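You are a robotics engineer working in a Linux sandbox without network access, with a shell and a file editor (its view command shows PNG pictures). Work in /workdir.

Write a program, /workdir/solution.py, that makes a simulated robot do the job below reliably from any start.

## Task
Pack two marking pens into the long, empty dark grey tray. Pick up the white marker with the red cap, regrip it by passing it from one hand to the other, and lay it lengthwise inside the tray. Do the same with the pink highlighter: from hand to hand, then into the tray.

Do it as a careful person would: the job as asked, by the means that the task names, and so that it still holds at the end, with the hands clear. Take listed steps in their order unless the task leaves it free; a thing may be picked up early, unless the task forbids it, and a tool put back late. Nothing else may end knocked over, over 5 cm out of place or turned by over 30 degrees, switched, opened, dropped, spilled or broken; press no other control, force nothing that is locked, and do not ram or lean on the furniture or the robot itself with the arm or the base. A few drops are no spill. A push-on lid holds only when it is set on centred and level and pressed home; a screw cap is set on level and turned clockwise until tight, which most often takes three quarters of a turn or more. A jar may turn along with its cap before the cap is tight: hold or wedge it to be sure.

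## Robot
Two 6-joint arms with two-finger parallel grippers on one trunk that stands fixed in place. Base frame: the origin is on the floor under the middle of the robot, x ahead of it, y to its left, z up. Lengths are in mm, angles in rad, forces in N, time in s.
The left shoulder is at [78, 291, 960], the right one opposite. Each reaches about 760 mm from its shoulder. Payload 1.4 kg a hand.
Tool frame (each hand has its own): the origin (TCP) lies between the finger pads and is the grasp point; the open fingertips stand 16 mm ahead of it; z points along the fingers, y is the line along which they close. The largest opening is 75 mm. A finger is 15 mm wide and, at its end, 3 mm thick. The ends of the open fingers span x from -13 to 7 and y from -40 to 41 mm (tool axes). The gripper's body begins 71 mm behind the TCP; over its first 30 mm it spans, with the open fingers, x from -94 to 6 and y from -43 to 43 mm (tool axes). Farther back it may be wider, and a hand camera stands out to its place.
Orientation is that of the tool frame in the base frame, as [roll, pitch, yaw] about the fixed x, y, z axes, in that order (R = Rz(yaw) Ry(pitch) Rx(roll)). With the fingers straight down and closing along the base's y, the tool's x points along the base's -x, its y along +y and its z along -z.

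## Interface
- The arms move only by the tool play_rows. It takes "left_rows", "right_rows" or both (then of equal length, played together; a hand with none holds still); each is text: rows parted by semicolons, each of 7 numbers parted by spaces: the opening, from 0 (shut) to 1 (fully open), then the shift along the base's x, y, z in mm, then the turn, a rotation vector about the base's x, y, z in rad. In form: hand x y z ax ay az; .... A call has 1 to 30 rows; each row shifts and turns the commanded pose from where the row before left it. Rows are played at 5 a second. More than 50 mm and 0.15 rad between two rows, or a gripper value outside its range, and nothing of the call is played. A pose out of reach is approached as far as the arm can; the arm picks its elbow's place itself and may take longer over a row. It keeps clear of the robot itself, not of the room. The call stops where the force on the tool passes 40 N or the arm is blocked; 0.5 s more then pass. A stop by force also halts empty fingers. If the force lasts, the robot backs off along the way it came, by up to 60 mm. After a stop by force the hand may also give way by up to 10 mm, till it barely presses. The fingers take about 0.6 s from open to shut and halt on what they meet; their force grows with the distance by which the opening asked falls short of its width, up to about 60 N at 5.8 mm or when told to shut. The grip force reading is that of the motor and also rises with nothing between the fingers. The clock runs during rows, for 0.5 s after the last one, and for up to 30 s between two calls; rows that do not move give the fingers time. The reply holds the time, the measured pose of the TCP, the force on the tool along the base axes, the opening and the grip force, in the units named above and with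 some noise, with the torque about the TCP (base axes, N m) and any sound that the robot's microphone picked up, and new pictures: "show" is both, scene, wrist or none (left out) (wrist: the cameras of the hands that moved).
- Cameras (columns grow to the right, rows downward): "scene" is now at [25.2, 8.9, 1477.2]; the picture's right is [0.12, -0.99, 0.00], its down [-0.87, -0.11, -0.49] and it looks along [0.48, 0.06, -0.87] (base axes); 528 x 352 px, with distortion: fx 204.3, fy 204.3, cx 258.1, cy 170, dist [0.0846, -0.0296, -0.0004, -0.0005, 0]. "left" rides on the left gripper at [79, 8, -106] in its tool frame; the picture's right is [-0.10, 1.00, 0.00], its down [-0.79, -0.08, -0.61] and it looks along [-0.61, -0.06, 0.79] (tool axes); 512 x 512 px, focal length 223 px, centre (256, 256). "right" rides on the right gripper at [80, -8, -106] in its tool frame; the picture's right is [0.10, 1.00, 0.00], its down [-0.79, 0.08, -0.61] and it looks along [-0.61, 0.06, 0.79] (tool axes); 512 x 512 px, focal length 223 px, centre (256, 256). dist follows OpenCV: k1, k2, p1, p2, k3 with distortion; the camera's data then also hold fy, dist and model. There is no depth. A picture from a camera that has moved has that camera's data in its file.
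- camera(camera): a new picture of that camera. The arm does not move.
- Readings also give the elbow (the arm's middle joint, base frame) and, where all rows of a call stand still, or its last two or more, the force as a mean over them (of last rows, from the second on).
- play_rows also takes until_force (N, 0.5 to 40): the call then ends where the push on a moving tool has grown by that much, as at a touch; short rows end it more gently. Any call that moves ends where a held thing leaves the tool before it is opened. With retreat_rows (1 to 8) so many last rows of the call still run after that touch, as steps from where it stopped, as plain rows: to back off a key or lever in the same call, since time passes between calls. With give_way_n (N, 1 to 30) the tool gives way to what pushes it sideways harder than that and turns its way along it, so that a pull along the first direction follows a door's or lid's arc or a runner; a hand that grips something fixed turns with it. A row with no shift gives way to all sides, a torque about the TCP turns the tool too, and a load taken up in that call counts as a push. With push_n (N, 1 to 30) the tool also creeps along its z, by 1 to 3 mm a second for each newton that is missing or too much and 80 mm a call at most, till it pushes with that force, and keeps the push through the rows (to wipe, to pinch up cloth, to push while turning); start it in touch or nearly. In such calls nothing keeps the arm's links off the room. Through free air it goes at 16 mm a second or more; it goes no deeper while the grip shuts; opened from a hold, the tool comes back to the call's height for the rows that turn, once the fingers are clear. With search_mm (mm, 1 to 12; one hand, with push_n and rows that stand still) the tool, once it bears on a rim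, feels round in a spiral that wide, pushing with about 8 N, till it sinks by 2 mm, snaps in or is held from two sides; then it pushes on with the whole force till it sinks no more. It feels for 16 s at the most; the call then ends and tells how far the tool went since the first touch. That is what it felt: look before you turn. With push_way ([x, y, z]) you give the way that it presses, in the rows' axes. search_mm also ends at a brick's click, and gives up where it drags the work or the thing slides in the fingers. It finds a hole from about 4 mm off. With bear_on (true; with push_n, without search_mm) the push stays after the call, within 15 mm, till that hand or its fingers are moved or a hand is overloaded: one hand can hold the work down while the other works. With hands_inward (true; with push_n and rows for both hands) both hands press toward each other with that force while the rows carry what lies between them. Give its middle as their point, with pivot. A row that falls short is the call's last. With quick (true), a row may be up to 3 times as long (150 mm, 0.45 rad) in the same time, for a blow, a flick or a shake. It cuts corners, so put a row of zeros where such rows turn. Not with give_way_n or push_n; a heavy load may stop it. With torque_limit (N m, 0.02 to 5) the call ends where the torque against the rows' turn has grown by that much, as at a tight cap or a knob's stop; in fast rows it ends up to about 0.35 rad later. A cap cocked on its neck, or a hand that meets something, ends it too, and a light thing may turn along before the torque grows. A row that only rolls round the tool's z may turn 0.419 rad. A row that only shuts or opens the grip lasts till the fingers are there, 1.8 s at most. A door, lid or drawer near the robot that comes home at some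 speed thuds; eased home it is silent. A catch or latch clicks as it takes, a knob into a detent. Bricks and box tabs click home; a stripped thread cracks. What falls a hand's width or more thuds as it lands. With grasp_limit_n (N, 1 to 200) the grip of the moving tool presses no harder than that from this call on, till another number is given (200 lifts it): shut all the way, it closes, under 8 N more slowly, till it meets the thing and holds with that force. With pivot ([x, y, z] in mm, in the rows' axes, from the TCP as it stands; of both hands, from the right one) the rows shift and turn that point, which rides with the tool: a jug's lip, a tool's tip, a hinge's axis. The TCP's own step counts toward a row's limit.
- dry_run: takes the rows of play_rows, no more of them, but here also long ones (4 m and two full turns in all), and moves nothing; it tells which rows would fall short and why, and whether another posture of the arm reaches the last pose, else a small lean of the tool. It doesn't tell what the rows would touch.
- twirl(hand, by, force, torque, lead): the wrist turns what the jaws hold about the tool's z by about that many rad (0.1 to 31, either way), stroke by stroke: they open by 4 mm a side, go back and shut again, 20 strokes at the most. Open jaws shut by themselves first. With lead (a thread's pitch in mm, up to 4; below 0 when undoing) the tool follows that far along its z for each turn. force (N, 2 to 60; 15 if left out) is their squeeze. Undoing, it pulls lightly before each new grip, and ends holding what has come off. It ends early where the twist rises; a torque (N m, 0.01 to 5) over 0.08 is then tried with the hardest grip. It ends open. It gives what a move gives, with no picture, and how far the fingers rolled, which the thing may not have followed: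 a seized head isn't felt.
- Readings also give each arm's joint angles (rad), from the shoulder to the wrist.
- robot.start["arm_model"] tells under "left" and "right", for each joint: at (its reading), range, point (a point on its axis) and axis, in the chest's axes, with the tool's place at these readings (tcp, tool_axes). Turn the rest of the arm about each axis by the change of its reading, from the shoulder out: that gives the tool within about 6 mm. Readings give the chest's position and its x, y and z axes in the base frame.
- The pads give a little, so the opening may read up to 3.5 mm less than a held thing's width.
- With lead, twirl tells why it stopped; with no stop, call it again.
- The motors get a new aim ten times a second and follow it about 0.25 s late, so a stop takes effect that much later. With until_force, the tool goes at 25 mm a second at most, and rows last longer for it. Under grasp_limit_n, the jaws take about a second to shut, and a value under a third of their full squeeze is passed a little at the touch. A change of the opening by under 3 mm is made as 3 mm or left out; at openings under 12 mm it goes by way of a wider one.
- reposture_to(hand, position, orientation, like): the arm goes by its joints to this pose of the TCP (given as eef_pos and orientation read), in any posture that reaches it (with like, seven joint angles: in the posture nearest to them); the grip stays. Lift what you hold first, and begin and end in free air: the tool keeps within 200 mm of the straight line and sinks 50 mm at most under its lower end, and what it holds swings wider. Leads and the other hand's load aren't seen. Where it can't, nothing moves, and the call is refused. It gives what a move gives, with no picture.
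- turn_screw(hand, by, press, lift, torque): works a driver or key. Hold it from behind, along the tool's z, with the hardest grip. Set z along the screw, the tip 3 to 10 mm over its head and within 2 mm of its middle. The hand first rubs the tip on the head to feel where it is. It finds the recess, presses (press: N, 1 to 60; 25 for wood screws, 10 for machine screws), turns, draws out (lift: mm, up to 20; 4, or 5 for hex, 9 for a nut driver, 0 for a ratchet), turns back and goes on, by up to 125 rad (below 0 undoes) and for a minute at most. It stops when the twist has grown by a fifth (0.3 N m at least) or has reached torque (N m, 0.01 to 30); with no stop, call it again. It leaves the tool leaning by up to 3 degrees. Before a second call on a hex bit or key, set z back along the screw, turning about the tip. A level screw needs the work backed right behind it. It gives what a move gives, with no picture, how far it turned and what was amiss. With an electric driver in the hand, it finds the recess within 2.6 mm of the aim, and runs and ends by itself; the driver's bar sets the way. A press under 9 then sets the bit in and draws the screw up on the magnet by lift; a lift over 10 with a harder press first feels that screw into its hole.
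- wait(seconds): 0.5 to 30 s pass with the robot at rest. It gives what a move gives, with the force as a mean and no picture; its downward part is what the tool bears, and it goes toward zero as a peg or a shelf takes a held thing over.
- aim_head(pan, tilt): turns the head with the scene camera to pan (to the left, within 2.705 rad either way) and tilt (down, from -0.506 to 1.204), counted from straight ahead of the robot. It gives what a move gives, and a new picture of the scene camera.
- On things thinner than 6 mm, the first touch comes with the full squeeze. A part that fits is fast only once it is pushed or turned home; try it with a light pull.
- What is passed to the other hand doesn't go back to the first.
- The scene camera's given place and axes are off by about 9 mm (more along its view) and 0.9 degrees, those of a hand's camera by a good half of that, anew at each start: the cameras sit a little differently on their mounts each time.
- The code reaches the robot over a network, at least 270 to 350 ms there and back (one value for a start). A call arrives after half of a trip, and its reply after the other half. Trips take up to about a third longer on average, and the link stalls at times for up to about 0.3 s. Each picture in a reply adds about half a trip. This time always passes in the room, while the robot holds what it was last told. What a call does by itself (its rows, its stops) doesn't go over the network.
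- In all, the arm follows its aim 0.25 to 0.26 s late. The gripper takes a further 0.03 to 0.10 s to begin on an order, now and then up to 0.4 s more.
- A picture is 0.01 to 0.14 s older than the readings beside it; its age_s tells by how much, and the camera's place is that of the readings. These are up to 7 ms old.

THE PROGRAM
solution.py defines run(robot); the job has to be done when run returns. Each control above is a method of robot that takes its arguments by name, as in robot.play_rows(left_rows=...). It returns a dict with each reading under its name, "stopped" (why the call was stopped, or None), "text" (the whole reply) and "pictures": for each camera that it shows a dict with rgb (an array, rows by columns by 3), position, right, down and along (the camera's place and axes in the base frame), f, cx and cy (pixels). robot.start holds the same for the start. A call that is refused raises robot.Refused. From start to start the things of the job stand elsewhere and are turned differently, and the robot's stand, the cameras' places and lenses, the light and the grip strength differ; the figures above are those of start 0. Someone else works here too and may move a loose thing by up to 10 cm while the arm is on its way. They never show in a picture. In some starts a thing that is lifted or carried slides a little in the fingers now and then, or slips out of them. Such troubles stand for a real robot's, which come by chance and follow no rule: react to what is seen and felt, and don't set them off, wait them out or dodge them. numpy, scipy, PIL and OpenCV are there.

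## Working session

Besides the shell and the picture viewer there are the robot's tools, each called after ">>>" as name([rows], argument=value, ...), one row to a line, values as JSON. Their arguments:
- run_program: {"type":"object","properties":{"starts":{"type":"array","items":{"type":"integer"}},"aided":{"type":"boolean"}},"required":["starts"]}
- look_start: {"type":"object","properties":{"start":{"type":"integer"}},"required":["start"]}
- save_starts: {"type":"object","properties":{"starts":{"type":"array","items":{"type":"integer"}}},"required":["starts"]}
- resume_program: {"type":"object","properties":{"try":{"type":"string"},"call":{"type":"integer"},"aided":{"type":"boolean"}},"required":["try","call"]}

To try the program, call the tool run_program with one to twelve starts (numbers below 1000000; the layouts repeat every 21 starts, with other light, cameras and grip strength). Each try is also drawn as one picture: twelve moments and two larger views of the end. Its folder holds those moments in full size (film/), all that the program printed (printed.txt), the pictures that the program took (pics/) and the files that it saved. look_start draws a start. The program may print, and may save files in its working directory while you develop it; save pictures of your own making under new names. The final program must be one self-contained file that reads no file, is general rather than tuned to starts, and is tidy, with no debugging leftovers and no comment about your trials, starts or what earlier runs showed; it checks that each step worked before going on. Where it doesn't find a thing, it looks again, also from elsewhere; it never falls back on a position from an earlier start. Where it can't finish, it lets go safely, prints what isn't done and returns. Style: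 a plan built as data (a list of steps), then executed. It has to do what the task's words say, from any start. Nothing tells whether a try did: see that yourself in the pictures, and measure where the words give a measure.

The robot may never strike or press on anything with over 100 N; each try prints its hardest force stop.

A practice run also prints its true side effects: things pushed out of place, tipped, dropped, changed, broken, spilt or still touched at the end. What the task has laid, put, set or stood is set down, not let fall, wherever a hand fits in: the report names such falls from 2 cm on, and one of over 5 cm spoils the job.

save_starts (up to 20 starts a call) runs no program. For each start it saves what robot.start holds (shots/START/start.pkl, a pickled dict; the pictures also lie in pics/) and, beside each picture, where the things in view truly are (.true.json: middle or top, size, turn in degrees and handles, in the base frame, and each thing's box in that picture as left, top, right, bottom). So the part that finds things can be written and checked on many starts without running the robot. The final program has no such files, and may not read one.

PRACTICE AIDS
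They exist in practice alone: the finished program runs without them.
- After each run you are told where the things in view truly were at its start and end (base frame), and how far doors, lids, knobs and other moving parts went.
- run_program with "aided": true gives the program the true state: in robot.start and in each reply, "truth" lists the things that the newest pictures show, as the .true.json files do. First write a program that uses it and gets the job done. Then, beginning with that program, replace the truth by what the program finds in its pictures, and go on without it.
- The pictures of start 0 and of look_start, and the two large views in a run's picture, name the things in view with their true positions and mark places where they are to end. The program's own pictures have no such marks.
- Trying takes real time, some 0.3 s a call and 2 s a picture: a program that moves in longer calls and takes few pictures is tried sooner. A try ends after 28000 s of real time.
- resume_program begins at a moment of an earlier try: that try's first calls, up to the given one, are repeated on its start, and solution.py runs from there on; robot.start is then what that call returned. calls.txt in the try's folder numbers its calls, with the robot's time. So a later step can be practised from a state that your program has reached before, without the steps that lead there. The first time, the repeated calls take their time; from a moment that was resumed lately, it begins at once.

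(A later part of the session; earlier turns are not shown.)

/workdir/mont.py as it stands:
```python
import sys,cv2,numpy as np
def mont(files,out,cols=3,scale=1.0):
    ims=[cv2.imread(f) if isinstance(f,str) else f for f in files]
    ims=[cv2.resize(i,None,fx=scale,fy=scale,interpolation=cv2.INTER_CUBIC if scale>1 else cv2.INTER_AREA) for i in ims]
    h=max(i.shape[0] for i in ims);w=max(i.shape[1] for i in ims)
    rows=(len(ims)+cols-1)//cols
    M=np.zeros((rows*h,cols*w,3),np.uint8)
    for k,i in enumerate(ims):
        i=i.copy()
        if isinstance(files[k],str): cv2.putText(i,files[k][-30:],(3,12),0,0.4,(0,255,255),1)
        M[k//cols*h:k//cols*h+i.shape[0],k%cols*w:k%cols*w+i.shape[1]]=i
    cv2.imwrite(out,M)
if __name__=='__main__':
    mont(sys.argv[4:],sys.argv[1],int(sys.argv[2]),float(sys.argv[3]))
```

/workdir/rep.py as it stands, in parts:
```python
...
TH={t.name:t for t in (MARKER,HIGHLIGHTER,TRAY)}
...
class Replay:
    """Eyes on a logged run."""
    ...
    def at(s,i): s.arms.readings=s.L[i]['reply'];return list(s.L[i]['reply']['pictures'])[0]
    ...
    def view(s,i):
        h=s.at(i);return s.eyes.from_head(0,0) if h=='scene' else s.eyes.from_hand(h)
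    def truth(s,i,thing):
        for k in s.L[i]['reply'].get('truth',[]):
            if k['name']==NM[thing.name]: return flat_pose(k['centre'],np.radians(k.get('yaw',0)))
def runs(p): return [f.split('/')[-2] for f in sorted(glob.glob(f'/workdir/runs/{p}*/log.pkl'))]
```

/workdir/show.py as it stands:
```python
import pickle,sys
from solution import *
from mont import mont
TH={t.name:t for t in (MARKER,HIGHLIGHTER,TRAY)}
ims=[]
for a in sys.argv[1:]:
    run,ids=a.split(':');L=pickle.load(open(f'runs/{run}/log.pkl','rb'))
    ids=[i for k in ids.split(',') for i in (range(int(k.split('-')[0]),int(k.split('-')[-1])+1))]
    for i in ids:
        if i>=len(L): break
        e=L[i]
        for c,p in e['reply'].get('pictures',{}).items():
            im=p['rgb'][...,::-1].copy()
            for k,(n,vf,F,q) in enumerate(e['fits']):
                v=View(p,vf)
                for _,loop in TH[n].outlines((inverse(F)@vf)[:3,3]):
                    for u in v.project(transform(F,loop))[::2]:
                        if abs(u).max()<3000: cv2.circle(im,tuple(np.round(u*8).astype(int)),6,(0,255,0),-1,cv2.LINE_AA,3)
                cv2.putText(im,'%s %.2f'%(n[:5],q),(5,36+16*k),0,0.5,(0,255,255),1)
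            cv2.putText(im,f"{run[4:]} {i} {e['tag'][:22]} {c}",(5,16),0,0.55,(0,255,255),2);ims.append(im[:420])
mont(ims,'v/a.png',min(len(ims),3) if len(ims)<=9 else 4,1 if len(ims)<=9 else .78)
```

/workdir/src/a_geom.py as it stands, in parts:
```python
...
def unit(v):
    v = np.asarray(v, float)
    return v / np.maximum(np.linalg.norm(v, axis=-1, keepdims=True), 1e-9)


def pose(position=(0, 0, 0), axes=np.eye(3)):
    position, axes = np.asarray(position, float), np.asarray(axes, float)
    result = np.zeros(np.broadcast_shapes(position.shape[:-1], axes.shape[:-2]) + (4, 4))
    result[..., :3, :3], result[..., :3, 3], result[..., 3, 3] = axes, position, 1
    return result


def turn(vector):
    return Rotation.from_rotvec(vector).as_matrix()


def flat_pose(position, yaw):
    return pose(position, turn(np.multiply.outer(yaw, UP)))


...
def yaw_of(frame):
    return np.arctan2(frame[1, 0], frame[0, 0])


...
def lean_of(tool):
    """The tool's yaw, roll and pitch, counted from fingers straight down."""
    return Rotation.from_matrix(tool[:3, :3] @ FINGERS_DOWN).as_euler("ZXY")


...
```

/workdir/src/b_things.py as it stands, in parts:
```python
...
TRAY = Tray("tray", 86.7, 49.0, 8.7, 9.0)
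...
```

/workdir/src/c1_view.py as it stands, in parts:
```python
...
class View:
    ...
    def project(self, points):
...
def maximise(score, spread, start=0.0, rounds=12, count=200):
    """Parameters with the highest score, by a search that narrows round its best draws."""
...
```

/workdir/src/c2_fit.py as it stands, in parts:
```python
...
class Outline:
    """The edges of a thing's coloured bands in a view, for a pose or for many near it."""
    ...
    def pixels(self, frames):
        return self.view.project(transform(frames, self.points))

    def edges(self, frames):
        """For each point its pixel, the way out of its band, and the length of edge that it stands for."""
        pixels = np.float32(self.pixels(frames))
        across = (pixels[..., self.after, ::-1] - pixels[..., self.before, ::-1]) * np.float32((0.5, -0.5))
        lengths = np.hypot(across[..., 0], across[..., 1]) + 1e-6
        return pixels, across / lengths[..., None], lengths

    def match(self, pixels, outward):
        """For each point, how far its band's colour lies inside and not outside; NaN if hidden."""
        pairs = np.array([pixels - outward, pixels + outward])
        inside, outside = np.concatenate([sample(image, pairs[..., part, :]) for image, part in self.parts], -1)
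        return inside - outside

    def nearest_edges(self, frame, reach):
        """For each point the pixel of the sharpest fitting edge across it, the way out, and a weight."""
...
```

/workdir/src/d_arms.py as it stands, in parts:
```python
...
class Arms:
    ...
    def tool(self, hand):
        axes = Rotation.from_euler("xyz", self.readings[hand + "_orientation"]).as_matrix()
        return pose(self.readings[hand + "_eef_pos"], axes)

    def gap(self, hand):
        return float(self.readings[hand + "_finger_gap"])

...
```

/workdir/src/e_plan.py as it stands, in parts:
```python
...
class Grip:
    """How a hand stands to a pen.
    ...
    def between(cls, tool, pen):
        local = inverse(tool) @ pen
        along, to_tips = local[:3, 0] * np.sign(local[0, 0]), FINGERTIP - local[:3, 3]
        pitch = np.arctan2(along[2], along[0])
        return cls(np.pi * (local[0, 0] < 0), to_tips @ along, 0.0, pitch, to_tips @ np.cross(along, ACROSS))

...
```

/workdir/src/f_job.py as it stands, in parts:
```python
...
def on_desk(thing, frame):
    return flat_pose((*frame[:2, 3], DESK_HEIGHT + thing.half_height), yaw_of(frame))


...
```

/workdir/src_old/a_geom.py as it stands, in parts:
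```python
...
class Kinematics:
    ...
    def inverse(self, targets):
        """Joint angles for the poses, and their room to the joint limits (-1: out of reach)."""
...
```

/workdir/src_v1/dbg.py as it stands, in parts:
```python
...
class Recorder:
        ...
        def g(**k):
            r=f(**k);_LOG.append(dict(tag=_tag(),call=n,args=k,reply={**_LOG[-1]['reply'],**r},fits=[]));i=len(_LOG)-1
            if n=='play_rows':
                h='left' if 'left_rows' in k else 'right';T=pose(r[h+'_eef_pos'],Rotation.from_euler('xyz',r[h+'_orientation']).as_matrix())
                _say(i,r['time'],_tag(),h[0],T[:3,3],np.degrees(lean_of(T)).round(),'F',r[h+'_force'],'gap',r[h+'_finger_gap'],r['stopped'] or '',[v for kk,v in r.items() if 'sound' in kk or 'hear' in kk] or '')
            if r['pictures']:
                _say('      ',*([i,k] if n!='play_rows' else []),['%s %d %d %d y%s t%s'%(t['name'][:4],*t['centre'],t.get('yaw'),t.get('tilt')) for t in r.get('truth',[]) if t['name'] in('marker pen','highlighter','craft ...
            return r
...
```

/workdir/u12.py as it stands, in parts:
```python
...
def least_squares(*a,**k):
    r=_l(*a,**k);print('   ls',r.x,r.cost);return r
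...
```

>>> run_program(starts=[9,20,40,41,42,43,44,45,46,47,48,49], aided=true)

```text
start 9: the program ran to its end; ended at 204 s after 78 calls; force stops 0; side effects: none; picture: runs/011_start9/film.png
truly, at the start (base frame, mm): marker pen middle [525.0, -185.0, 759.0], turned -64.0 degrees; craft stick tray middle [545.0, 28.0, 759.0], turned 159.0 degrees
truly, at the end (base frame, mm): marker pen middle [540.0, 3.0, 763.0], turned -22.0 degrees; craft stick tray middle [551.0, 29.0, 759.0], turned 159.0 degrees; highlighter middle [567.0, 44.0, 762.0], turned 160.0 degrees; adapter cord middle [655.0, 584.0, 752.0]
truly, parts that move: test button slides from 0 (shut) to 2 (open) mm: -0 at the start, -0 to -0 on the way, -0 at the end; top drawer unit drawer slides from 0 (shut) to 455 (open) mm: 0 at the start, 0 to 0 on the way, 0 at the end
Both pens were passed from hand to hand and lie lengthwise in the tray.

start 20: the program ran to its end; ended at 202 s after 77 calls; force stops 0; side effects: none; picture: runs/011_start20/film.png
truly, at the start (base frame, mm): marker pen middle [513.0, -327.0, 759.0], turned 105.0 degrees; craft stick tray middle [523.0, -46.0, 759.0], turned 37.0 degrees; highlighter middle [569.0, 187.0, 758.0], turned 168.0 degrees
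truly, at the end (base frame, mm): marker pen middle [523.0, -30.0, 764.0], turned -143.0 degrees; craft stick tray middle [526.0, -46.0, 759.0], turned 37.0 degrees; highlighter middle [546.0, -61.0, 762.0], turned -142.0 degrees
truly, parts that move: top drawer unit drawer slides from 0 (shut) to 455 (open) mm: 0 at the start, 0 to 0 on the way, 0 at the end; kitchen scale tare button slides from 0 (shut) to 2 (open) mm: -0 at the start, -0 to -0 on the way, -0 at the end; test button slides from 0 (shut) to 2 (open) mm: -0 at the start, -0 to -0 on the way, -0 at the end
Both pens were passed from hand to hand and lie lengthwise in the tray.

start 40: the program ran to its end; ended at 226 s after 86 calls; force stops 0; side effects: none; picture: runs/011_start40/film.png
truly, at the start (base frame, mm): marker pen middle [514.0, -312.0, 759.0], turned -164.0 degrees; craft stick tray middle [487.0, -92.0, 759.0], turned 164.0 degrees; highlighter middle [543.0, 245.0, 758.0], turned -100.0 degrees
truly, at the end (base frame, mm): marker pen middle [483.0, -114.0, 764.0], turned 163.0 degrees; craft stick tray middle [493.0, -90.0, 759.0], turned 163.0 degrees; highlighter middle [497.0, -74.0, 762.0], turned -17.0 degrees; adapter cord middle [605.0, 534.0, 752.0]; sponge middle [675.0, -395.0, 766.0]; 9 volt adapter middle [672.0, 345.0, 776.0], turned -90.0 degrees
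truly, parts that move: kitchen scale tare button slides from 0 (shut) to 2 (open) mm: -0 at the start, -0 to -0 on the way, -0 at the end; test button slides from 0 (shut) to 2 (open) mm: -0 at the start, -0 to -0 on the way, -0 at the end; top drawer unit drawer slides from 0 (shut) to 455 (open) mm: 0 at the start, 0 to 0 on the way, 0 at the end
Setback: the left hand does not see the white marker that it is to take
Both pens were passed from hand to hand and lie lengthwise in the tray.

start 41: the program ran to its end; ended at 204 s after 77 calls; force stops 0; side effects: none; picture: runs/011_start41/film.png
truly, at the start (base frame, mm): marker pen middle [513.0, -327.0, 759.0], turned 105.0 degrees; craft stick tray middle [523.0, -46.0, 759.0], turned 37.0 degrees; highlighter middle [569.0, 187.0, 758.0], turned 168.0 degrees
truly, at the end (base frame, mm): marker pen middle [520.0, -30.0, 764.0], turned -143.0 degrees; craft stick tray middle [529.0, -46.0, 759.0], turned 38.0 degrees; highlighter middle [546.0, -71.0, 762.0], turned -143.0 degrees
truly, parts that move: top drawer unit drawer slides from 0 (shut) to 455 (open) mm: 0 at the start, 0 to 0 on the way, 0 at the end; test button slides from 0 (shut) to 2 (open) mm: -0 at the start, -0 to -0 on the way, -0 at the end
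Both pens were passed from hand to hand and lie lengthwise in the tray.

start 42: the program ran to its end; ended at 257 s after 93 calls; force stops 0; side effects: none; picture: runs/011_start42/film.png
truly, at the start (base frame, mm): marker pen middle [588.0, -122.0, 759.0], turned 41.0 degrees; craft stick tray middle [553.0, 31.0, 759.0], turned -31.0 degrees; highlighter middle [600.0, 225.0, 758.0], turned 20.0 degrees
truly, at the end (base frame, mm): marker pen middle [547.0, 14.0, 762.0], turned -32.0 degrees; craft stick tray middle [561.0, 24.0, 759.0], turned -32.0 degrees; highlighter middle [579.0, 51.0, 762.0], turned 151.0 degrees; adapter cord middle [655.0, 484.0, 752.0]
truly, parts that move: test button slides from 0 (shut) to 2 (open) mm: -0 at the start, -0 to -0 on the way, -0 at the end
Setback: the white marker has slid in the fingers
Both pens were passed from hand to hand and lie lengthwise in the tray.

start 43: the program ran to its end; ended at 201 s after 75 calls; force stops 0; side effects: none; picture: runs/011_start43/film.png
truly, at the start (base frame, mm): marker pen middle [504.0, -264.0, 759.0], turned 61.0 degrees; craft stick tray middle [486.0, -15.0, 759.0], turned 4.0 degrees; highlighter middle [455.0, 134.0, 758.0], turned -117.0 degrees
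truly, at the end (base frame, mm): marker pen middle [483.0, -6.0, 763.0], turned 2.0 degrees; craft stick tray middle [488.0, -16.0, 759.0], turned 6.0 degrees; highlighter middle [491.0, -38.0, 762.0], turned -175.0 degrees; adapter cord middle [655.0, 484.0, 752.0]
truly, parts that move: test button slides from 0 (shut) to 2 (open) mm: -0 at the start, -0 to -0 on the way, -0 at the end; top drawer unit drawer slides from 0 (shut) to 455 (open) mm: 0 at the start, 0 to 0 on the way, 0 at the end
Both pens were passed from hand to hand and lie lengthwise in the tray.

start 44: the program ran to its end; ended at 216 s after 77 calls; force stops 0; side effects: none; picture: runs/011_start44/film.png
truly, at the start (base frame, mm): marker pen middle [459.0, -160.0, 759.0], turned -94.0 degrees; craft stick tray middle [523.0, 26.0, 759.0], turned 90.0 degrees; highlighter middle [484.0, 275.0, 758.0], turned 101.0 degrees; 9 volt adapter middle [722.0, 345.0, 776.0], turned -90.0 degrees
truly, at the end (base frame, mm): marker pen middle [502.0, 25.0, 764.0], turned 90.0 degrees; craft stick tray middle [519.0, 25.0, 759.0], turned 90.0 degrees; highlighter middle [544.0, 32.0, 762.0], turned -89.0 degrees; adapter cord middle [655.0, 534.0, 752.0]
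truly, parts that move: kitchen scale tare button slides from 0 (shut) to 2 (open) mm: -0 at the start, -0 to -0 on the way, -0 at the end; test button slides from 0 (shut) to 2 (open) mm: -0 at the start, -0 to -0 on the way, -0 at the end; top drawer unit drawer slides from 0 (shut) to 455 (open) mm: 0 at the start, 0 to 0 on the way, 0 at the end; tester needle turns from 0 (shut) to 84 (open) degrees: 0 at the start, 0 to 0 on the way, 0 at the end
Both pens were passed from hand to hand and lie lengthwise in the tray.

start 45: the program ran to its end; ended at 216 s after 80 calls; force stops 0; side effects: none; picture: runs/011_start45/film.png
truly, at the start (base frame, mm): marker pen middle [450.0, -366.0, 759.0], turned 97.0 degrees; craft stick tray middle [450.0, -142.0, 759.0], turned 16.0 degrees; highlighter middle [541.0, 163.0, 758.0], turned -72.0 degrees; AA battery middle [660.0, -280.0, 761.0], turned 0.0 degrees; AA battery middle [660.0, -260.0, 761.0], turned 0.0 degrees; AA battery middle [660.0, -240.0, 761.0], turned 0.0 degrees; AA battery middle [660.0, -220.0, 761.0], turned 0.0 degrees; battery tray middle [660.0, -230.0, 760.0], turned -90.0 degrees; rechargeable AA battery middle [660.0, -200.0, 761.0], turned 0.0 degrees; rechargeable AA battery middle [660.0, -180.0, 761.0], turned 0.0 degrees; pliers middle [707.0, -353.0, 758.0], turned 9.0 degrees; sponge middle [675.0, -445.0, 766.0]; test button middle [666.0, -85.0, 771.0], slid to -0.0 (shut 0.0, open 2.0); battery tester middle [675.0, -85.0, 767.0], turned -90.0 degrees; dead battery tub middle [760.0, -230.0, 770.0], turned -90.0 degrees
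truly, at the end (base frame, mm): marker pen middle [452.0, -135.0, 763.0], turned -164.0 degrees; craft stick tray middle [454.0, -147.0, 759.0], turned 16.0 degrees; highlighter middle [459.0, -162.0, 762.0], turned 16.0 degrees; adapter cord middle [605.0, 484.0, 752.0]; sponge middle [675.0, -445.0, 766.0]
truly, parts that move: test button slides from 0 (shut) to 2 (open) mm: -0 at the start, -0 to -0 on the way, -0 at the end; kitchen scale tare button slides from 0 (shut) to 2 (open) mm: -0 at the start, -0 to -0 on the way, -0 at the end; top drawer unit drawer slides from 0 (shut) to 455 (open) mm: 0 at the start, 0 to 0 on the way, 0 at the end
Both pens were passed from hand to hand and lie lengthwise in the tray.

start 46: the program ran to its end; ended at 381 s after 133 calls; force stops 0; side effects: none; picture: runs/011_start46/film.png
truly, at the start (base frame, mm): marker pen middle [444.0, -241.0, 759.0], turned -6.0 degrees; craft stick tray middle [501.0, 36.0, 759.0], turned -88.0 degrees; highlighter middle [464.0, 226.0, 758.0], turned 11.0 degrees
truly, at the end (base frame, mm): marker pen middle [498.0, 39.0, 762.0], turned -84.0 degrees; craft stick tray middle [504.0, 40.0, 759.0], turned -85.0 degrees; highlighter middle [533.0, 60.0, 762.0], turned 96.0 degrees; adapter cord middle [655.0, 584.0, 752.0]
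truly, parts that move: test button slides from 0 (shut) to 2 (open) mm: -0 at the start, -0 to -0 on the way, -0 at the end; kitchen scale tare button slides from 0 (shut) to 2 (open) mm: -0 at the start, -0 to -0 on the way, -0 at the end; top drawer unit drawer slides from 0 (shut) to 455 (open) mm: 0 at the start, 0 to 0 on the way, 0 at the end
Setback: the white marker does not lie lengthwise in the tray
Setback: the pink highlighter does not lie lengthwise in the tray
Both pens were passed from hand to hand and lie lengthwise in the tray.

start 47: the program ran to its end; ended at 199 s after 74 calls; force stops 0; side effects: none; picture: runs/011_start47/film.png
truly, at the start (base frame, mm): marker pen middle [598.0, -241.0, 759.0], turned -87.0 degrees; craft stick tray middle [474.0, -13.0, 759.0], turned 11.0 degrees; highlighter middle [585.0, 195.0, 758.0], turned -5.0 degrees
truly, at the end (base frame, mm): marker pen middle [463.0, 17.0, 763.0], turned 15.0 degrees; craft stick tray middle [474.0, -5.0, 759.0], turned 12.0 degrees; highlighter middle [478.0, -26.0, 762.0], turned 10.0 degrees; adapter cord middle [655.0, 534.0, 752.0]
truly, parts that move: test button slides from 0 (shut) to 2 (open) mm: -0 at the start, -0 to -0 on the way, -0 at the end; kitchen scale tare button slides from 0 (shut) to 2 (open) mm: -0 at the start, -0 to -0 on the way, -0 at the end; top drawer unit drawer slides from 0 (shut) to 455 (open) mm: 0 at the start, 0 to 0 on the way, 0 at the end
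Both pens were passed from hand to hand and lie lengthwise in the tray.

start 48: the program ran to its end; ended at 206 s after 75 calls; force stops 0; side effects: none; picture: runs/011_start48/film.png
truly, at the start (base frame, mm): marker pen middle [487.0, -346.0, 759.0], turned 148.0 degrees; craft stick tray middle [483.0, -34.0, 759.0], turned -72.0 degrees; highlighter middle [466.0, 213.0, 758.0], turned -40.0 degrees; rechargeable AA battery middle [660.0, -180.0, 761.0], turned 0.0 degrees; rechargeable AA battery middle [660.0, -200.0, 761.0], turned 0.0 degrees; AA battery middle [660.0, -220.0, 761.0], turned 0.0 degrees; AA battery middle [660.0, -240.0, 761.0], turned 0.0 degrees; battery tray middle [660.0, -230.0, 760.0], turned -90.0 degrees; test button middle [666.0, -85.0, 771.0], slid to -0.0 (shut 0.0, open 2.0); AA battery middle [660.0, -260.0, 761.0], turned 0.0 degrees; AA battery middle [660.0, -280.0, 761.0], turned 0.0 degrees; battery tester middle [675.0, -85.0, 767.0], turned -90.0 degrees; pliers middle [707.0, -353.0, 758.0], turned 9.0 degrees
truly, at the end (base frame, mm): marker pen middle [450.0, -47.0, 762.0], turned 108.0 degrees; craft stick tray middle [479.0, -39.0, 759.0], turned -72.0 degrees; highlighter middle [499.0, -27.0, 762.0], turned -71.0 degrees; adapter cord middle [605.0, 484.0, 752.0]; sponge middle [675.0, -445.0, 766.0]
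truly, parts that move: test button slides from 0 (shut) to 2 (open) mm: -0 at the start, -0 to -0 on the way, -0 at the end; kitchen scale tare button slides from 0 (shut) to 2 (open) mm: -0 at the start, -0 to -0 on the way, -0 at the end; top drawer unit drawer slides from 0 (shut) to 455 (open) mm: 0 at the start, 0 to 0 on the way, 0 at the end; tester needle turns from 0 (shut) to 84 (open) degrees: 0 at the start, 0 to 0 on the way, 0 at the end
Both pens were passed from hand to hand and lie lengthwise in the tray.

start 49: the program ran to its end; ended at 350 s after 132 calls; force stops 0; side effects: none; picture: runs/011_start49/film.png
truly, at the start (base frame, mm): marker pen middle [527.0, -291.0, 759.0], turned -79.0 degrees; craft stick tray middle [491.0, -31.0, 759.0], turned -87.0 degrees; highlighter middle [615.0, 116.0, 758.0], turned -100.0 degrees
truly, at the end (base frame, mm): marker pen middle [471.0, -34.0, 762.0], turned -83.0 degrees; craft stick tray middle [490.0, -36.0, 759.0], turned -86.0 degrees; highlighter middle [517.0, -32.0, 762.0], turned 93.0 degrees
truly, parts that move: kitchen scale tare button slides from 0 (shut) to 2 (open) mm: -0 at the start, -0 to -0 on the way, -0 at the end; top drawer unit drawer slides from 0 (shut) to 455 (open) mm: 0 at the start, 0 to 0 on the way, 0 at the end; test button slides from 0 (shut) to 2 (open) mm: -0 at the start, -0 to -0 on the way, -0 at the end
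Setback: the fingers did not come down round the pink highlighter
Setback: the fingers did not come down round the pink highlighter
Setback: the fingers did not come down round the pink highlighter
Setback: the fingers did not come down round the pink highlighter
Setback: the fingers did not come down round the pink highlighter
Setback: the fingers did not come down round the pink highlighter
Setback: the fingers did not come down round the pink highlighter
Both pens were passed from hand to hand and lie lengthwise in the tray.
```

```bash
cd /workdir && cat > sb.sh <<'E'
#!/bin/bash
# sb.sh RUN before after max
grep -m ${4:-1} -B ${2:-12} -A ${3:-0} '!!! SETBACK' runs/$1/trace.txt | cut -c1-175 | sed "s/  */ /g;s/'//g"
E
chmod +x sb.sh; ./sb.sh 011_start49 16 0 2; echo; ./sb.sh 011_start46 32 0 1; echo; ./sb.sh 011_start40 13
```

```text
47 126.6 inspect l [485.3 -10.7 879.4] [-85. 1. -21.] F [-6.3, 3.9, -1.3] gap 75.0 
 [mark 472 -34 762 y-83.0 t54, craf 492 -35 759 y-86.0 t0, high 615 116 758 y-100.0 t0]
 find tray [485.9 -28.9 755.5] yaw 96 tilt 0 d [-5.9 -4.6 -3.2] q 0.72 seen 1.00 
 find white [467.4 -28.4 760.7] yaw -81 tilt 1 d [1.2 2.5 0.9] q 0.79 seen 1.00 | in tray [ 2.3 18.7 4.1] yaw -177 tilt 1
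48 132.7 grasp/_close_in l [589.7 118.3 862.5] [-97. 15. -15.] F [-5.3, 1.3, 0.5] gap 75.0 
49 133.7 grasp/_close_in l [589.7 118.4 862.2] [-97. 15. -15.] F [-3.7, 0.8, 0.9] gap 75.0 
 [mark 472 -34 762 y-83.0 t54, craf 492 -35 759 y-86.0 t0, high 615 116 758 y-100.0 t0]
 find pink [610.6 122.6 751.3] yaw -98 tilt 2 d [-7.3 1.6 -7. ] q 0.86 seen 1.00 | off -12 pitch -13 depth -96.7 y -9.0
50 138.0 grasp/_close_in l [604. 155.6 791. ] [-97. 15. -17.] F [-2.9, -0.1, 0.9] gap 40.0 
51 139.1 grasp/_close_in l [604.1 155.6 791.1] [-97. 15. -17.] F [-2.1, 0.2, 1.4] gap 40.0 
 [mark 472 -34 762 y-83.0 t54, craf 492 -35 759 y-86.0 t0, high 615 116 758 y-100.0 t0]
 find pink [615.1 120.6 752. ] yaw -98 tilt 2 d [ 4.5 -2. -6.3] q 0.73 seen 1.00 | off 29 pitch -15 depth -27.5 y 4.6
52 143.4 grasp l [615.3 152.7 767.5] [-97. 14. -17.] F [-7.7, 1.0, 6.1] gap 40.0 
53 144.4 grasp l [615.3 152.7 767.5] [-97. 14. -17.] F [-7.9, 0.9, 6.8] gap 40.0 
 [mark 472 -34 762 y-83.0 t54, craf 492 -35 759 y-86.0 t0, high 615 116 758 y-100.0 t0]
 fit pink [616.4 120.8 752.4] yaw -97 tilt 2 d [1.3 0.1 0.4] q 0.71 seen 1.00 | off 28 pitch -15 depth -1.5 y 1.1
!!! SETBACK the fingers did not come down round the pink highlighter
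54 147.4 recover/_back_off l [600.4 175.8 829.7] [-98. 14. -17.] F [7.1, -2.7, -0.4] gap 40.0 
55 150.8 grasp/_close_in l [587. 131.8 849.9] [-97. 15. -22.] F [3.7, -1.0, -0.5] gap 75.0 
56 151.9 grasp/_close_in l [587. 131.7 850. ] [-97. 15. -22.] F [5.0, -0.4, -0.2] gap 75.0 
 [mark 472 -34 762 y-83.0 t54, craf 492 -35 759 y-86.0 t0, high 615 116 758 y-100.0 t0]
 find pink [610.2 118.6 751. ] yaw -98 tilt 2 d [-4.9 -2. -7.3] q 0.86 seen 1.00 | off 3 pitch -20 depth -87.2 y -1.0
57 155.8 grasp/_close_in l [599.3 94.2 797.8] [-97. 16. -17.] F [-6.0, 2.6, 0.3] gap 40.0 
58 156.9 grasp/_close_in l [599.4 94.1 797.8] [-97. 16. -17.] F [-5.9, 2.7, 0.1] gap 40.0 
 [mark 472 -34 762 y-83.0 t54, craf 492 -35 759 y-86.0 t0, high 615 116 758 y-100.0 t0]
 find pink [612.2 120.4 752.8] yaw -98 tilt 1 d [ 2. 1.8 -5.5] q 0.83 seen 1.00 | off -31 pitch -16 depth -30.1 y -3.3
59 161.2 grasp l [603.5 95.6 768.1] [-98. 14. -16.] F [-7.7, 3.8, 7.4] gap 40.0 
60 162.2 grasp l [603.6 95.6 768.1] [-98. 14. -16.] F [-7.3, 3.9, 7.4] gap 40.0 
 [mark 472 -34 762 y-83.0 t54, craf 492 -35 759 y-86.0 t0, high 615 116 758 y-100.0 t0]
 fit pink [614.2 119.8 752.4] yaw -98 tilt 1 d [ 2. -0.6 -0.3] q 0.85 seen 1.00 | off -28 pitch -15 depth -1.2 y 3.0
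!!! SETBACK the fingers did not come down round the pink highlighter

65 170.2 take_over/_shut r [445.2 176.4 839.1] [ 1. 62. -28.] F [0.0, -1.5, 1.9] gap 14.7 
66 171.6 free_first_hand l [511.6 187.9 830.6] [ 1. -62. -5.] F [-3.6, -0.8, 0.5] gap 39.7 
67 174.1 free_first_hand/_back_off l [505.7 247.8 864.3] [ 2. -62. -4.] F [-5.7, -4.0, 0.3] gap 39.7 
68 178.8 free_first_hand/_park l [282.4 449.7 952.1] [ 0. -0. -1.] F [2.4, 0.6, 1.1] gap 74.7 
69 185.8 lay_in_tray/_close_in r [516.9 12.1 860.1] [ 91. -6. -28.] F [6.4, 4.2, 0.4] gap 14.7 
70 186.9 lay_in_tray/_close_in r [516.9 12.1 860.1] [ 91. -6. -28.] F [7.2, 4.5, -0.5] gap 14.7 
 [mark 483 36 763 y-88.0 t179, craf 500 36 759 y-88.0 t0, high 514 49 848 y89.0 t129]
 fit pink [518.7 47.3 854.6] yaw 89 tilt -3 d [ 2. -4.9 1.6] q 0.68 seen 0.43 | off 29 pitch -30 depth 10.1 y -1.1
 find tray [504.5 40.2 763.5] yaw 95 tilt 2 d [-2.4 15.7 4.8] q 0.78 seen 0.82 
 find white [487.8 34.5 773. ] yaw -85 tilt -0 d [ 1.7 -5. 7.8] q 0.86 seen 0.91 | in tray [-4.1 17.2 9.6] yaw -180 tilt 2
71 191.0 lay_in_tray/_close_in r [527.6 4.4 801.6] [ 94. -5. -32.] F [2.0, 0.9, 0.1] gap 14.7 
72 192.1 lay_in_tray/_close_in r [527.5 4.3 801.4] [ 94. -5. -32.] F [0.4, 0.6, 1.1] gap 14.7 
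 [mark 483 36 763 y-88.0 t179, craf 500 36 759 y-88.0 t0, high 523 41 792 y92.0 t128]
 fit pink [526.8 40.1 797.4] yaw 93 tilt 0 d [ 1.7 0.4 -0.8] q 0.64 seen 0.41 | off 29 pitch -32 depth 9.7 y -1.0
 fit tray [502.9 37.9 762.8] yaw 95 tilt 1 d [-1.6 -2.4 -0.7] q 0.75 seen 0.66 
 find white [488.2 25.4 771.5] yaw -83 tilt 3 d [ 2.1 -6.7 -0.9] q 0.92 seen 0.66 | in tray [-11. 15.7 8.9] yaw -178 tilt 5
73 196.6 lay_in_tray r [531.8 6.3 773.9] [ 95. -5. -34.] F [-6.0, -3.4, 6.1] gap 14.7 
74 198.4 release/_let_go r [532.1 6.7 775.4] [ 95. -6. -34.] F [0.0, 0.8, 3.1] gap 14.7 
75 199.9 release/_let_go r [533.2 7.7 775.9] [ 95. -6. -34.] F [0.4, 0.5, 2.0] gap 26.7 
76 202.3 release/_let_go/_rise r [533. 7.3 830.5] [ 95. -6. -34.] F [0.3, 0.3, -2.6] gap 26.9 
77 204.8 inspect r [490.4 7. 881.4] [ 95. -3. -28.] F [1.3, 0.9, -1.8] gap 74.6 
78 205.9 inspect r [490.4 7.1 881.5] [ 95. -3. -28.] F [1.8, 0.0, -2.0] gap 74.6 
 [mark 485 39 763 y-87.0 t179, craf 500 39 759 y-87.0 t0, high 527 44 762 y93.0 t126]
 find tray [502.3 49.3 762.3] yaw 95 tilt 3 d [-0.6 11.5 3.6] q 0.77 seen 1.00 
 find pink [528.4 52. 770.9] yaw 95 tilt 3 d [2. 0.7 5.6] q 0.83 seen 1.00 | in tray [ 0.9 -26.4 8.1] yaw 0 tilt -0
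 find white [486.6 41.1 775.2] yaw -85 tilt 0 d [-0.9 4.6 4.9] q 0.88 seen 1.00 | in tray [-6.1 16.1 13.6] yaw -180 tilt 3
79 211.3 inspect r [496.4 36.7 851. ] [ 94. -7. -29.] F [2.3, 1.5, 0.6] gap 74.6 
80 212.4 inspect r [496.3 36.7 850.9] [ 94. -7. -29.] F [2.5, 1.3, 0.3] gap 74.6 
 [mark 485 39 763 y-87.0 t179, craf 500 39 759 y-87.0 t0, high 527 44 762 y93.0 t126]
 find tray [503.2 44.1 761.9] yaw 95 tilt 3 d [ 0.9 -5.2 3.2] q 0.79 seen 0.75 
 find pink [529.2 50.7 768.1] yaw 95 tilt 3 d [-0.1 3.8 -2.5] q 0.83 seen 1.00 | in tray [ 4.5 -26.6 5.5] yaw -0 tilt -1
 find white [488.4 34.7 777.4] yaw -84 tilt 2 d [-0. 3.4 7.6] q 0.81 seen 1.00 | in tray [-7.1 15.3 16.2] yaw -179 tilt 5
!!! SETBACK the white marker does not lie lengthwise in the tray

22 60.5 take_over l [443.5 184.8 885.5] [ 3. -62. -31.] F [-0.4, 0.1, 1.7] gap 74.9 
23 62.7 take_over/_close_in l [443.1 132.9 858.7] [ 2. -62. -33.] F [-0.4, 0.5, 1.1] gap 60.2 
24 63.8 take_over/_close_in l [443. 132.8 858.6] [ 2. -62. -33.] F [0.1, 0.3, 1.9] gap 60.2 
 [mark 486 58 813 y179.0 t59, craf 487 -92 759 y164.0 t0, high 543 245 758 y-100.0 t0]
 fit white [484.4 59.3 797.8] yaw 178 tilt 7 d [ 3.8 1.1 -24.2] q 0.71 seen 1.00 | off 42 pitch -40 depth -76.4 y 15.4
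25 66.4 take_over/_close_in l [451. 89.9 818.5] [ 10. -61. -21.] F [-2.0, 2.0, 1.8] gap 44.2 
26 67.4 take_over/_close_in l [451. 89.9 818.5] [ 10. -61. -21.] F [-2.8, 1.6, 1.3] gap 44.2 
 [mark 486 59 813 y179.0 t59, craf 487 -92 759 y164.0 t0, high 543 245 758 y-100.0 t0]
 fit white [485.9 61.7 798.3] yaw 177 tilt 7 d [1.4 2.4 0.5] q 0.53 seen 1.00 | off 31 pitch -36 depth -17.0 y 1.6
27 69.8 take_over/_close_in l [452.2 66.8 804.9] [ 9. -62. -21.] F [-3.1, 0.4, 2.0] gap 44.2 
28 70.9 take_over/_close_in l [452.2 66.7 804.9] [ 9. -62. -21.] F [-2.5, 2.8, 2.9] gap 44.2 
 [mark 485 59 813 y179.0 t59, craf 487 -92 759 y164.0 t0, high 543 245 758 y-100.0 t0]
 fit white [483.3 62.5 798.7] yaw 175 tilt 6 d [-2.6 0.8 0.5] q 0.29 seen 1.00 | off 24 pitch -36 depth 10.6 y 1.5
!!! SETBACK the left hand does not see the white marker that it is to take
```

```bash
cd /workdir && grep -B6 SETBACK runs/011_start46/trace.txt | tail -7 | cut -c1-150; python3 show.py 011_start49:51,53 011_start40:28 011_start46:78,80,72
```

```text
104 286.7 inspect r [452.6 -79.7 905. ] [ 75.  -5. -16.] F [-5.3, -5.8, -0.3] gap 74.7  
105 287.8 inspect r [452.6 -79.7 905. ] [ 75.  -5. -16.] F [-5.0, -5.8, -0.3] gap 74.7  
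       ['mark 486 36 763 y-85.0 t179', 'craf 496 37 759 y-86.0 t0', 'high 520 43 762 y94.0 t144']
       find tray [494.7  52.8 759.6] yaw 98 tilt 3 d [-0.2  0.3  0.9] q 0.91 seen 1.00 
       find pink  [515.2  52.3 772.1] yaw 97 tilt 3 d [-2.8 -7.5  7.9] q 0.57 seen 1.00 | in tray [ -2.8 -20.   12.9] yaw -2 tilt -0
       find white [480.3  43.8 771.5] yaw -82 tilt -2 d [-2.7 -5.6 10.4] q 0.85 seen 1.00 | in tray [-6.  15.8 12.1] yaw 180 tilt 1
!!! SETBACK the pink highlighter does not lie lengthwise in the tray
```

View /workdir/v/a.png

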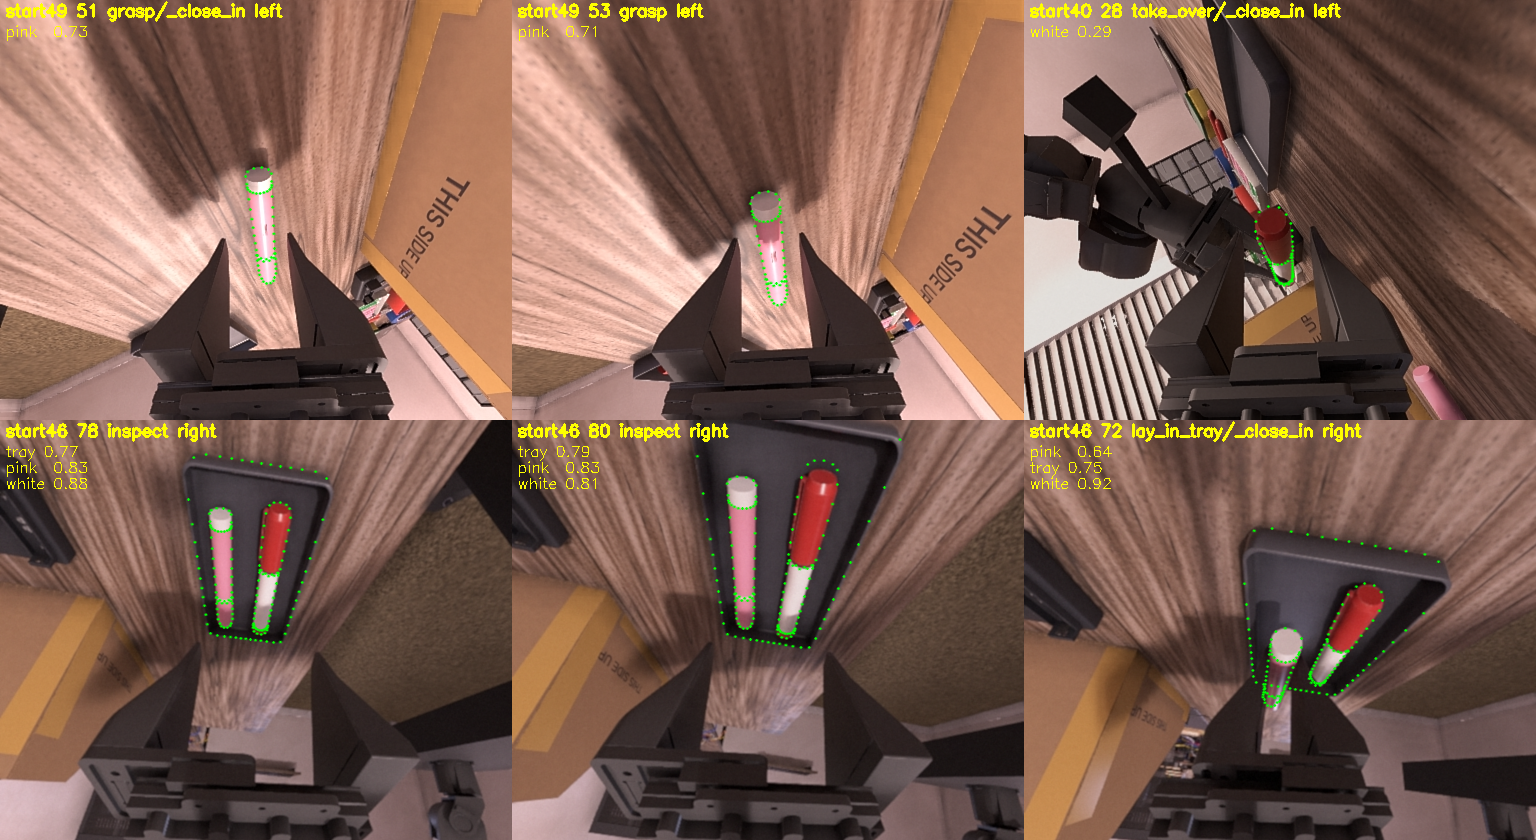

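```bash
cd /workdir && cat > w13.py <<'E'
from rep import *
from mont import mont
ims=[]
for a in sys.argv[1:]:
    run,i,k=a.split(':');R=Replay(run);i=int(i);e=R.L[i];v=R.view(i);h=R.at(i)
    n,vf,F,q=[f for f in e['fits'] if f[0][0]==k][0];pen=TH[n]
    c=v.project(F[None,:3,3])[0];x,y=int(np.clip(c[0]-40,0,432)),int(np.clip(c[1]-125,0,300))
    m=np.nan_to_num(np.stack([v.colours['white'],v.colours['white'],v.colours['pink' if k=='p' else 'red']],-1),nan=.3)
    for im in e['reply']['pictures'][h]['rgb'][...,::-1],np.uint8(m*200):
        im=cv2.resize(im[y:y+200,x:x+80],None,fx=3,fy=3,interpolation=cv2.INTER_CUBIC)
        for u in Outline(v,pen,F).pixels(F): cv2.circle(im,tuple(np.round(((u+.5-(x,y))*3-.5)*8).astype(int)),8,(0,255,0),-1,cv2.LINE_AA,3)
        ims.append(im)
mont(ims,'v/a.png',len(ims),1)
E
python3 w13.py 011_start46:80:w 011_start46:78:w 011_start46:105:p; grep -h 'in tray' runs/011_*/trace.txt | sed 's/.*find \(.\).*in tray \[/\1 /;s/\]//' | awk '{z[$1]=z[$1]" "int($4+.5)} END{for(k in z)print k,z[k]}'
```

```text
w  10 6 4 5 7 10 13 8 9 9 7 6 8 4 6 5 4 3 6 4 4 7 4 5 3 6 5 6 5 6 2 10 9 14 16 1 12 12 8 5 7 7 4 6 4 4 8 5 5 6 4 6 6 3 5 3 4 3 3
p  8 3 9 8 7 7 0 8 6 6 9 6 5 13 13 6 3 5 1 7
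```

View /workdir/v/a.png

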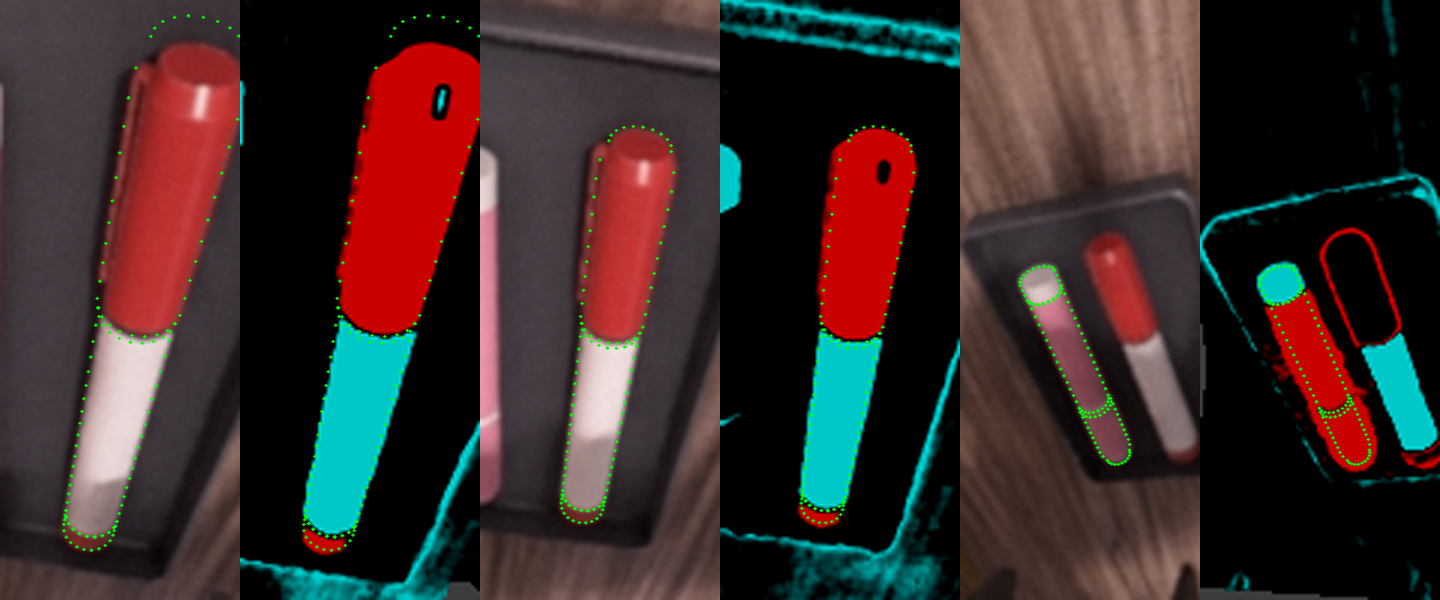

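```bash
cd /workdir && cat > w14.py <<'E'
from rep import *
from multiprocessing import Pool
def fit2(view,thing,guess,spread,A=1,B=0,C=.15):
    spread,change=np.asarray(spread,float),np.zeros(6)
    def frames(c): return guess@pose((c*spread)[...,:3],turn((c*spread)[...,3:]))
    def trust(o):
        d=unit(o.points[o.after]-o.points[o.before]);return 1 if thing is TRAY else (1+(A-1)*(np.abs(d[:,0])<.5))/A**.3
    def score(c):
        p,o,l=outline.edges(frames(c));m=(outline.match(p,width*o)+outline.match(p,width/3*o))/2
        return np.nansum((m-C)*l*trust(outline),1)-3.0*(c**2).sum(1)
    def misfit(c):
        off=((outline.pixels(frames(c[:6]))-edges)*normals).sum(1)+B*c[6]
        return np.append(np.sign(off)*np.sqrt(0.3*weights*np.log1p(off**2)),c)
    for width,reach in((5.0,1.2),(3.0,0.4)):
        outline=Outline(view,thing,frames(change));change=maximise(score,reach*(spread>0),change,rounds=8)
    b=0
    for reach in(5.0,4.0,2.5):
        outline=Outline(view,thing,frames(change));edges,normals,weights=outline.nearest_edges(frames(change),reach);weights=weights*trust(outline)
        x=least_squares(misfit,np.append(change,b),method="lm",max_nfev=150).x;change,b=x[:6],x[6]
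    return frames(change),b*B
V=eval(sys.argv[1])
def job(run):
    R=Replay(run);out=[]
    for i,e in enumerate(R.L):
        if e['tag']=='inspect' and len(e['fits'])>1:
            v=R.view(i);T=e['fits'][0][2]
            for n,vf,F,q in e['fits'][1:]:
                pen=TH[n];a,b=R.truth(i,TRAY),R.truth(i,pen)
                if a is None or b is None or b[2,3]>765: continue
                r=[]
                for k in V:
                    G,bb=fit2(v,pen,on_desk(pen,F),(8,7,7,0,.05,.08),*k);l=inverse(T)@G;r.append((l[2,3]-(b-a)[2,3],np.degrees(l[2,0])*np.sign((G[:3,3]-vf[:3,3])@G[:3,0]),bb))
                out.append(('tray'+n[0],r))
        elif e['tag'] in('grasp','pick_up') and e['fits'] and R.arms.gap(R.at(i))>30:
            v=R.view(i);T=R.arms.tool(R.at(i));n,vf,F,q=R.L[i-2]['fits'][0];pen=TH[n];r=[]
            for k in V:
                G,bb=fit2(v,pen,flat_pose(F[:3,3],yaw_of(F)),(8,7,7,0,.05,.08),*k);g=Grip.between(T,G)
                r.append((g.depth-(pen.half_width-20*abs(np.sin(lean_of(T)[1]))),np.degrees(g.pitch-lean_of(T)[2]),bb))
            out.append(('pick'+n[0],r))
    return out
with Pool(2) as P: o=sum(P.map(job,runs('010')+runs('011')),[])
for k in sorted({x[0] for x in o}):
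    a=np.array([x[1] for x in o if x[0]==k]);print(k,len(a))
    for j,v in enumerate(V): print('   ',v,'z mean %.1f sd %.1f range %.1f %.1f | tilt mean %.1f sd %.1f max %.1f | bias %.2f sd %.2f'%(a[:,j,0].mean(),a[:,j,0].std(),a[:,j,0].min(),a[:,j,0].max(),a[:,j,1].mean(),a[:,j,1].std(),abs(a[:,j,1]).max(),a[:,j,2].mean(),a[:,j,2].std()))
E
OMP_NUM_THREADS=1 python3 w14.py '[(1,0),(3,0),(1,.4),(3,.15),(3,.4)]'
```

```text
pickp 36
    (1, 0) z mean -1.7 sd 1.9 range -4.9 3.8 | tilt mean 0.4 sd 2.2 max 6.5 | bias 0.00 sd 0.00
    (3, 0) z mean -1.7 sd 2.0 range -4.7 4.6 | tilt mean 0.4 sd 2.3 max 6.9 | bias 0.00 sd 0.00
    (1, 0.4) z mean -1.7 sd 2.2 range -4.7 2.9 | tilt mean 0.5 sd 2.2 max 6.3 | bias 0.04 sd 0.18
    (3, 0.15) z mean -1.7 sd 2.2 range -4.7 4.2 | tilt mean 0.5 sd 2.3 max 6.8 | bias 0.05 sd 0.09
    (3, 0.4) z mean -1.8 sd 2.3 range -4.8 4.3 | tilt mean 0.5 sd 2.3 max 6.6 | bias 0.08 sd 0.21
pickw 28
    (1, 0) z mean -0.6 sd 1.6 range -3.8 3.2 | tilt mean 0.4 sd 2.1 max 4.7 | bias 0.00 sd 0.00
    (3, 0) z mean -0.9 sd 1.6 range -4.0 2.8 | tilt mean 0.5 sd 2.0 max 3.9 | bias 0.00 sd 0.00
    (1, 0.4) z mean -1.2 sd 2.0 range -5.2 2.8 | tilt mean 0.5 sd 2.1 max 4.9 | bias 0.19 sd 0.17
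    (3, 0.15) z mean -1.2 sd 1.8 range -4.6 2.8 | tilt mean 0.6 sd 2.0 max 4.5 | bias 0.13 sd 0.11
    (3, 0.4) z mean -1.3 sd 1.9 range -5.4 2.4 | tilt mean 0.6 sd 2.0 max 4.6 | bias 0.20 sd 0.17
trayp 30
    (1, 0) z mean 3.7 sd 3.2 range -4.4 12.1 | tilt mean -0.3 sd 1.5 max 3.4 | bias 0.00 sd 0.00
    (3, 0) z mean 3.8 sd 3.3 range -4.7 12.5 | tilt mean -0.4 sd 1.5 max 3.5 | bias 0.00 sd 0.00
    (1, 0.4) z mean 3.2 sd 2.8 range -5.1 8.5 | tilt mean -0.2 sd 1.5 max 3.7 | bias 0.06 sd 0.10
    (3, 0.15) z mean 3.7 sd 3.3 range -5.1 11.6 | tilt mean -0.4 sd 1.6 max 3.7 | bias 0.03 sd 0.05
    (3, 0.4) z mean 3.6 sd 3.2 range -5.0 10.8 | tilt mean -0.3 sd 1.6 max 3.7 | bias 0.04 sd 0.07
trayw 57
    (1, 0) z mean 2.7 sd 2.9 range -2.7 11.9 | tilt mean -0.2 sd 1.9 max 5.1 | bias 0.00 sd 0.00
    (3, 0) z mean 1.7 sd 2.5 range -3.9 8.1 | tilt mean 0.2 sd 1.6 max 4.3 | bias 0.00 sd 0.00
    (1, 0.4) z mean 0.2 sd 3.2 range -5.6 9.9 | tilt mean 0.4 sd 1.9 max 4.4 | bias 0.26 sd 0.15
    (3, 0.15) z mean 0.6 sd 2.8 range -4.7 6.6 | tilt mean 0.5 sd 1.7 max 4.6 | bias 0.19 sd 0.08
    (3, 0.4) z mean -0.2 sd 3.3 range -9.6 6.1 | tilt mean 0.6 sd 2.0 max 7.5 | bias 0.31 sd 0.13
```

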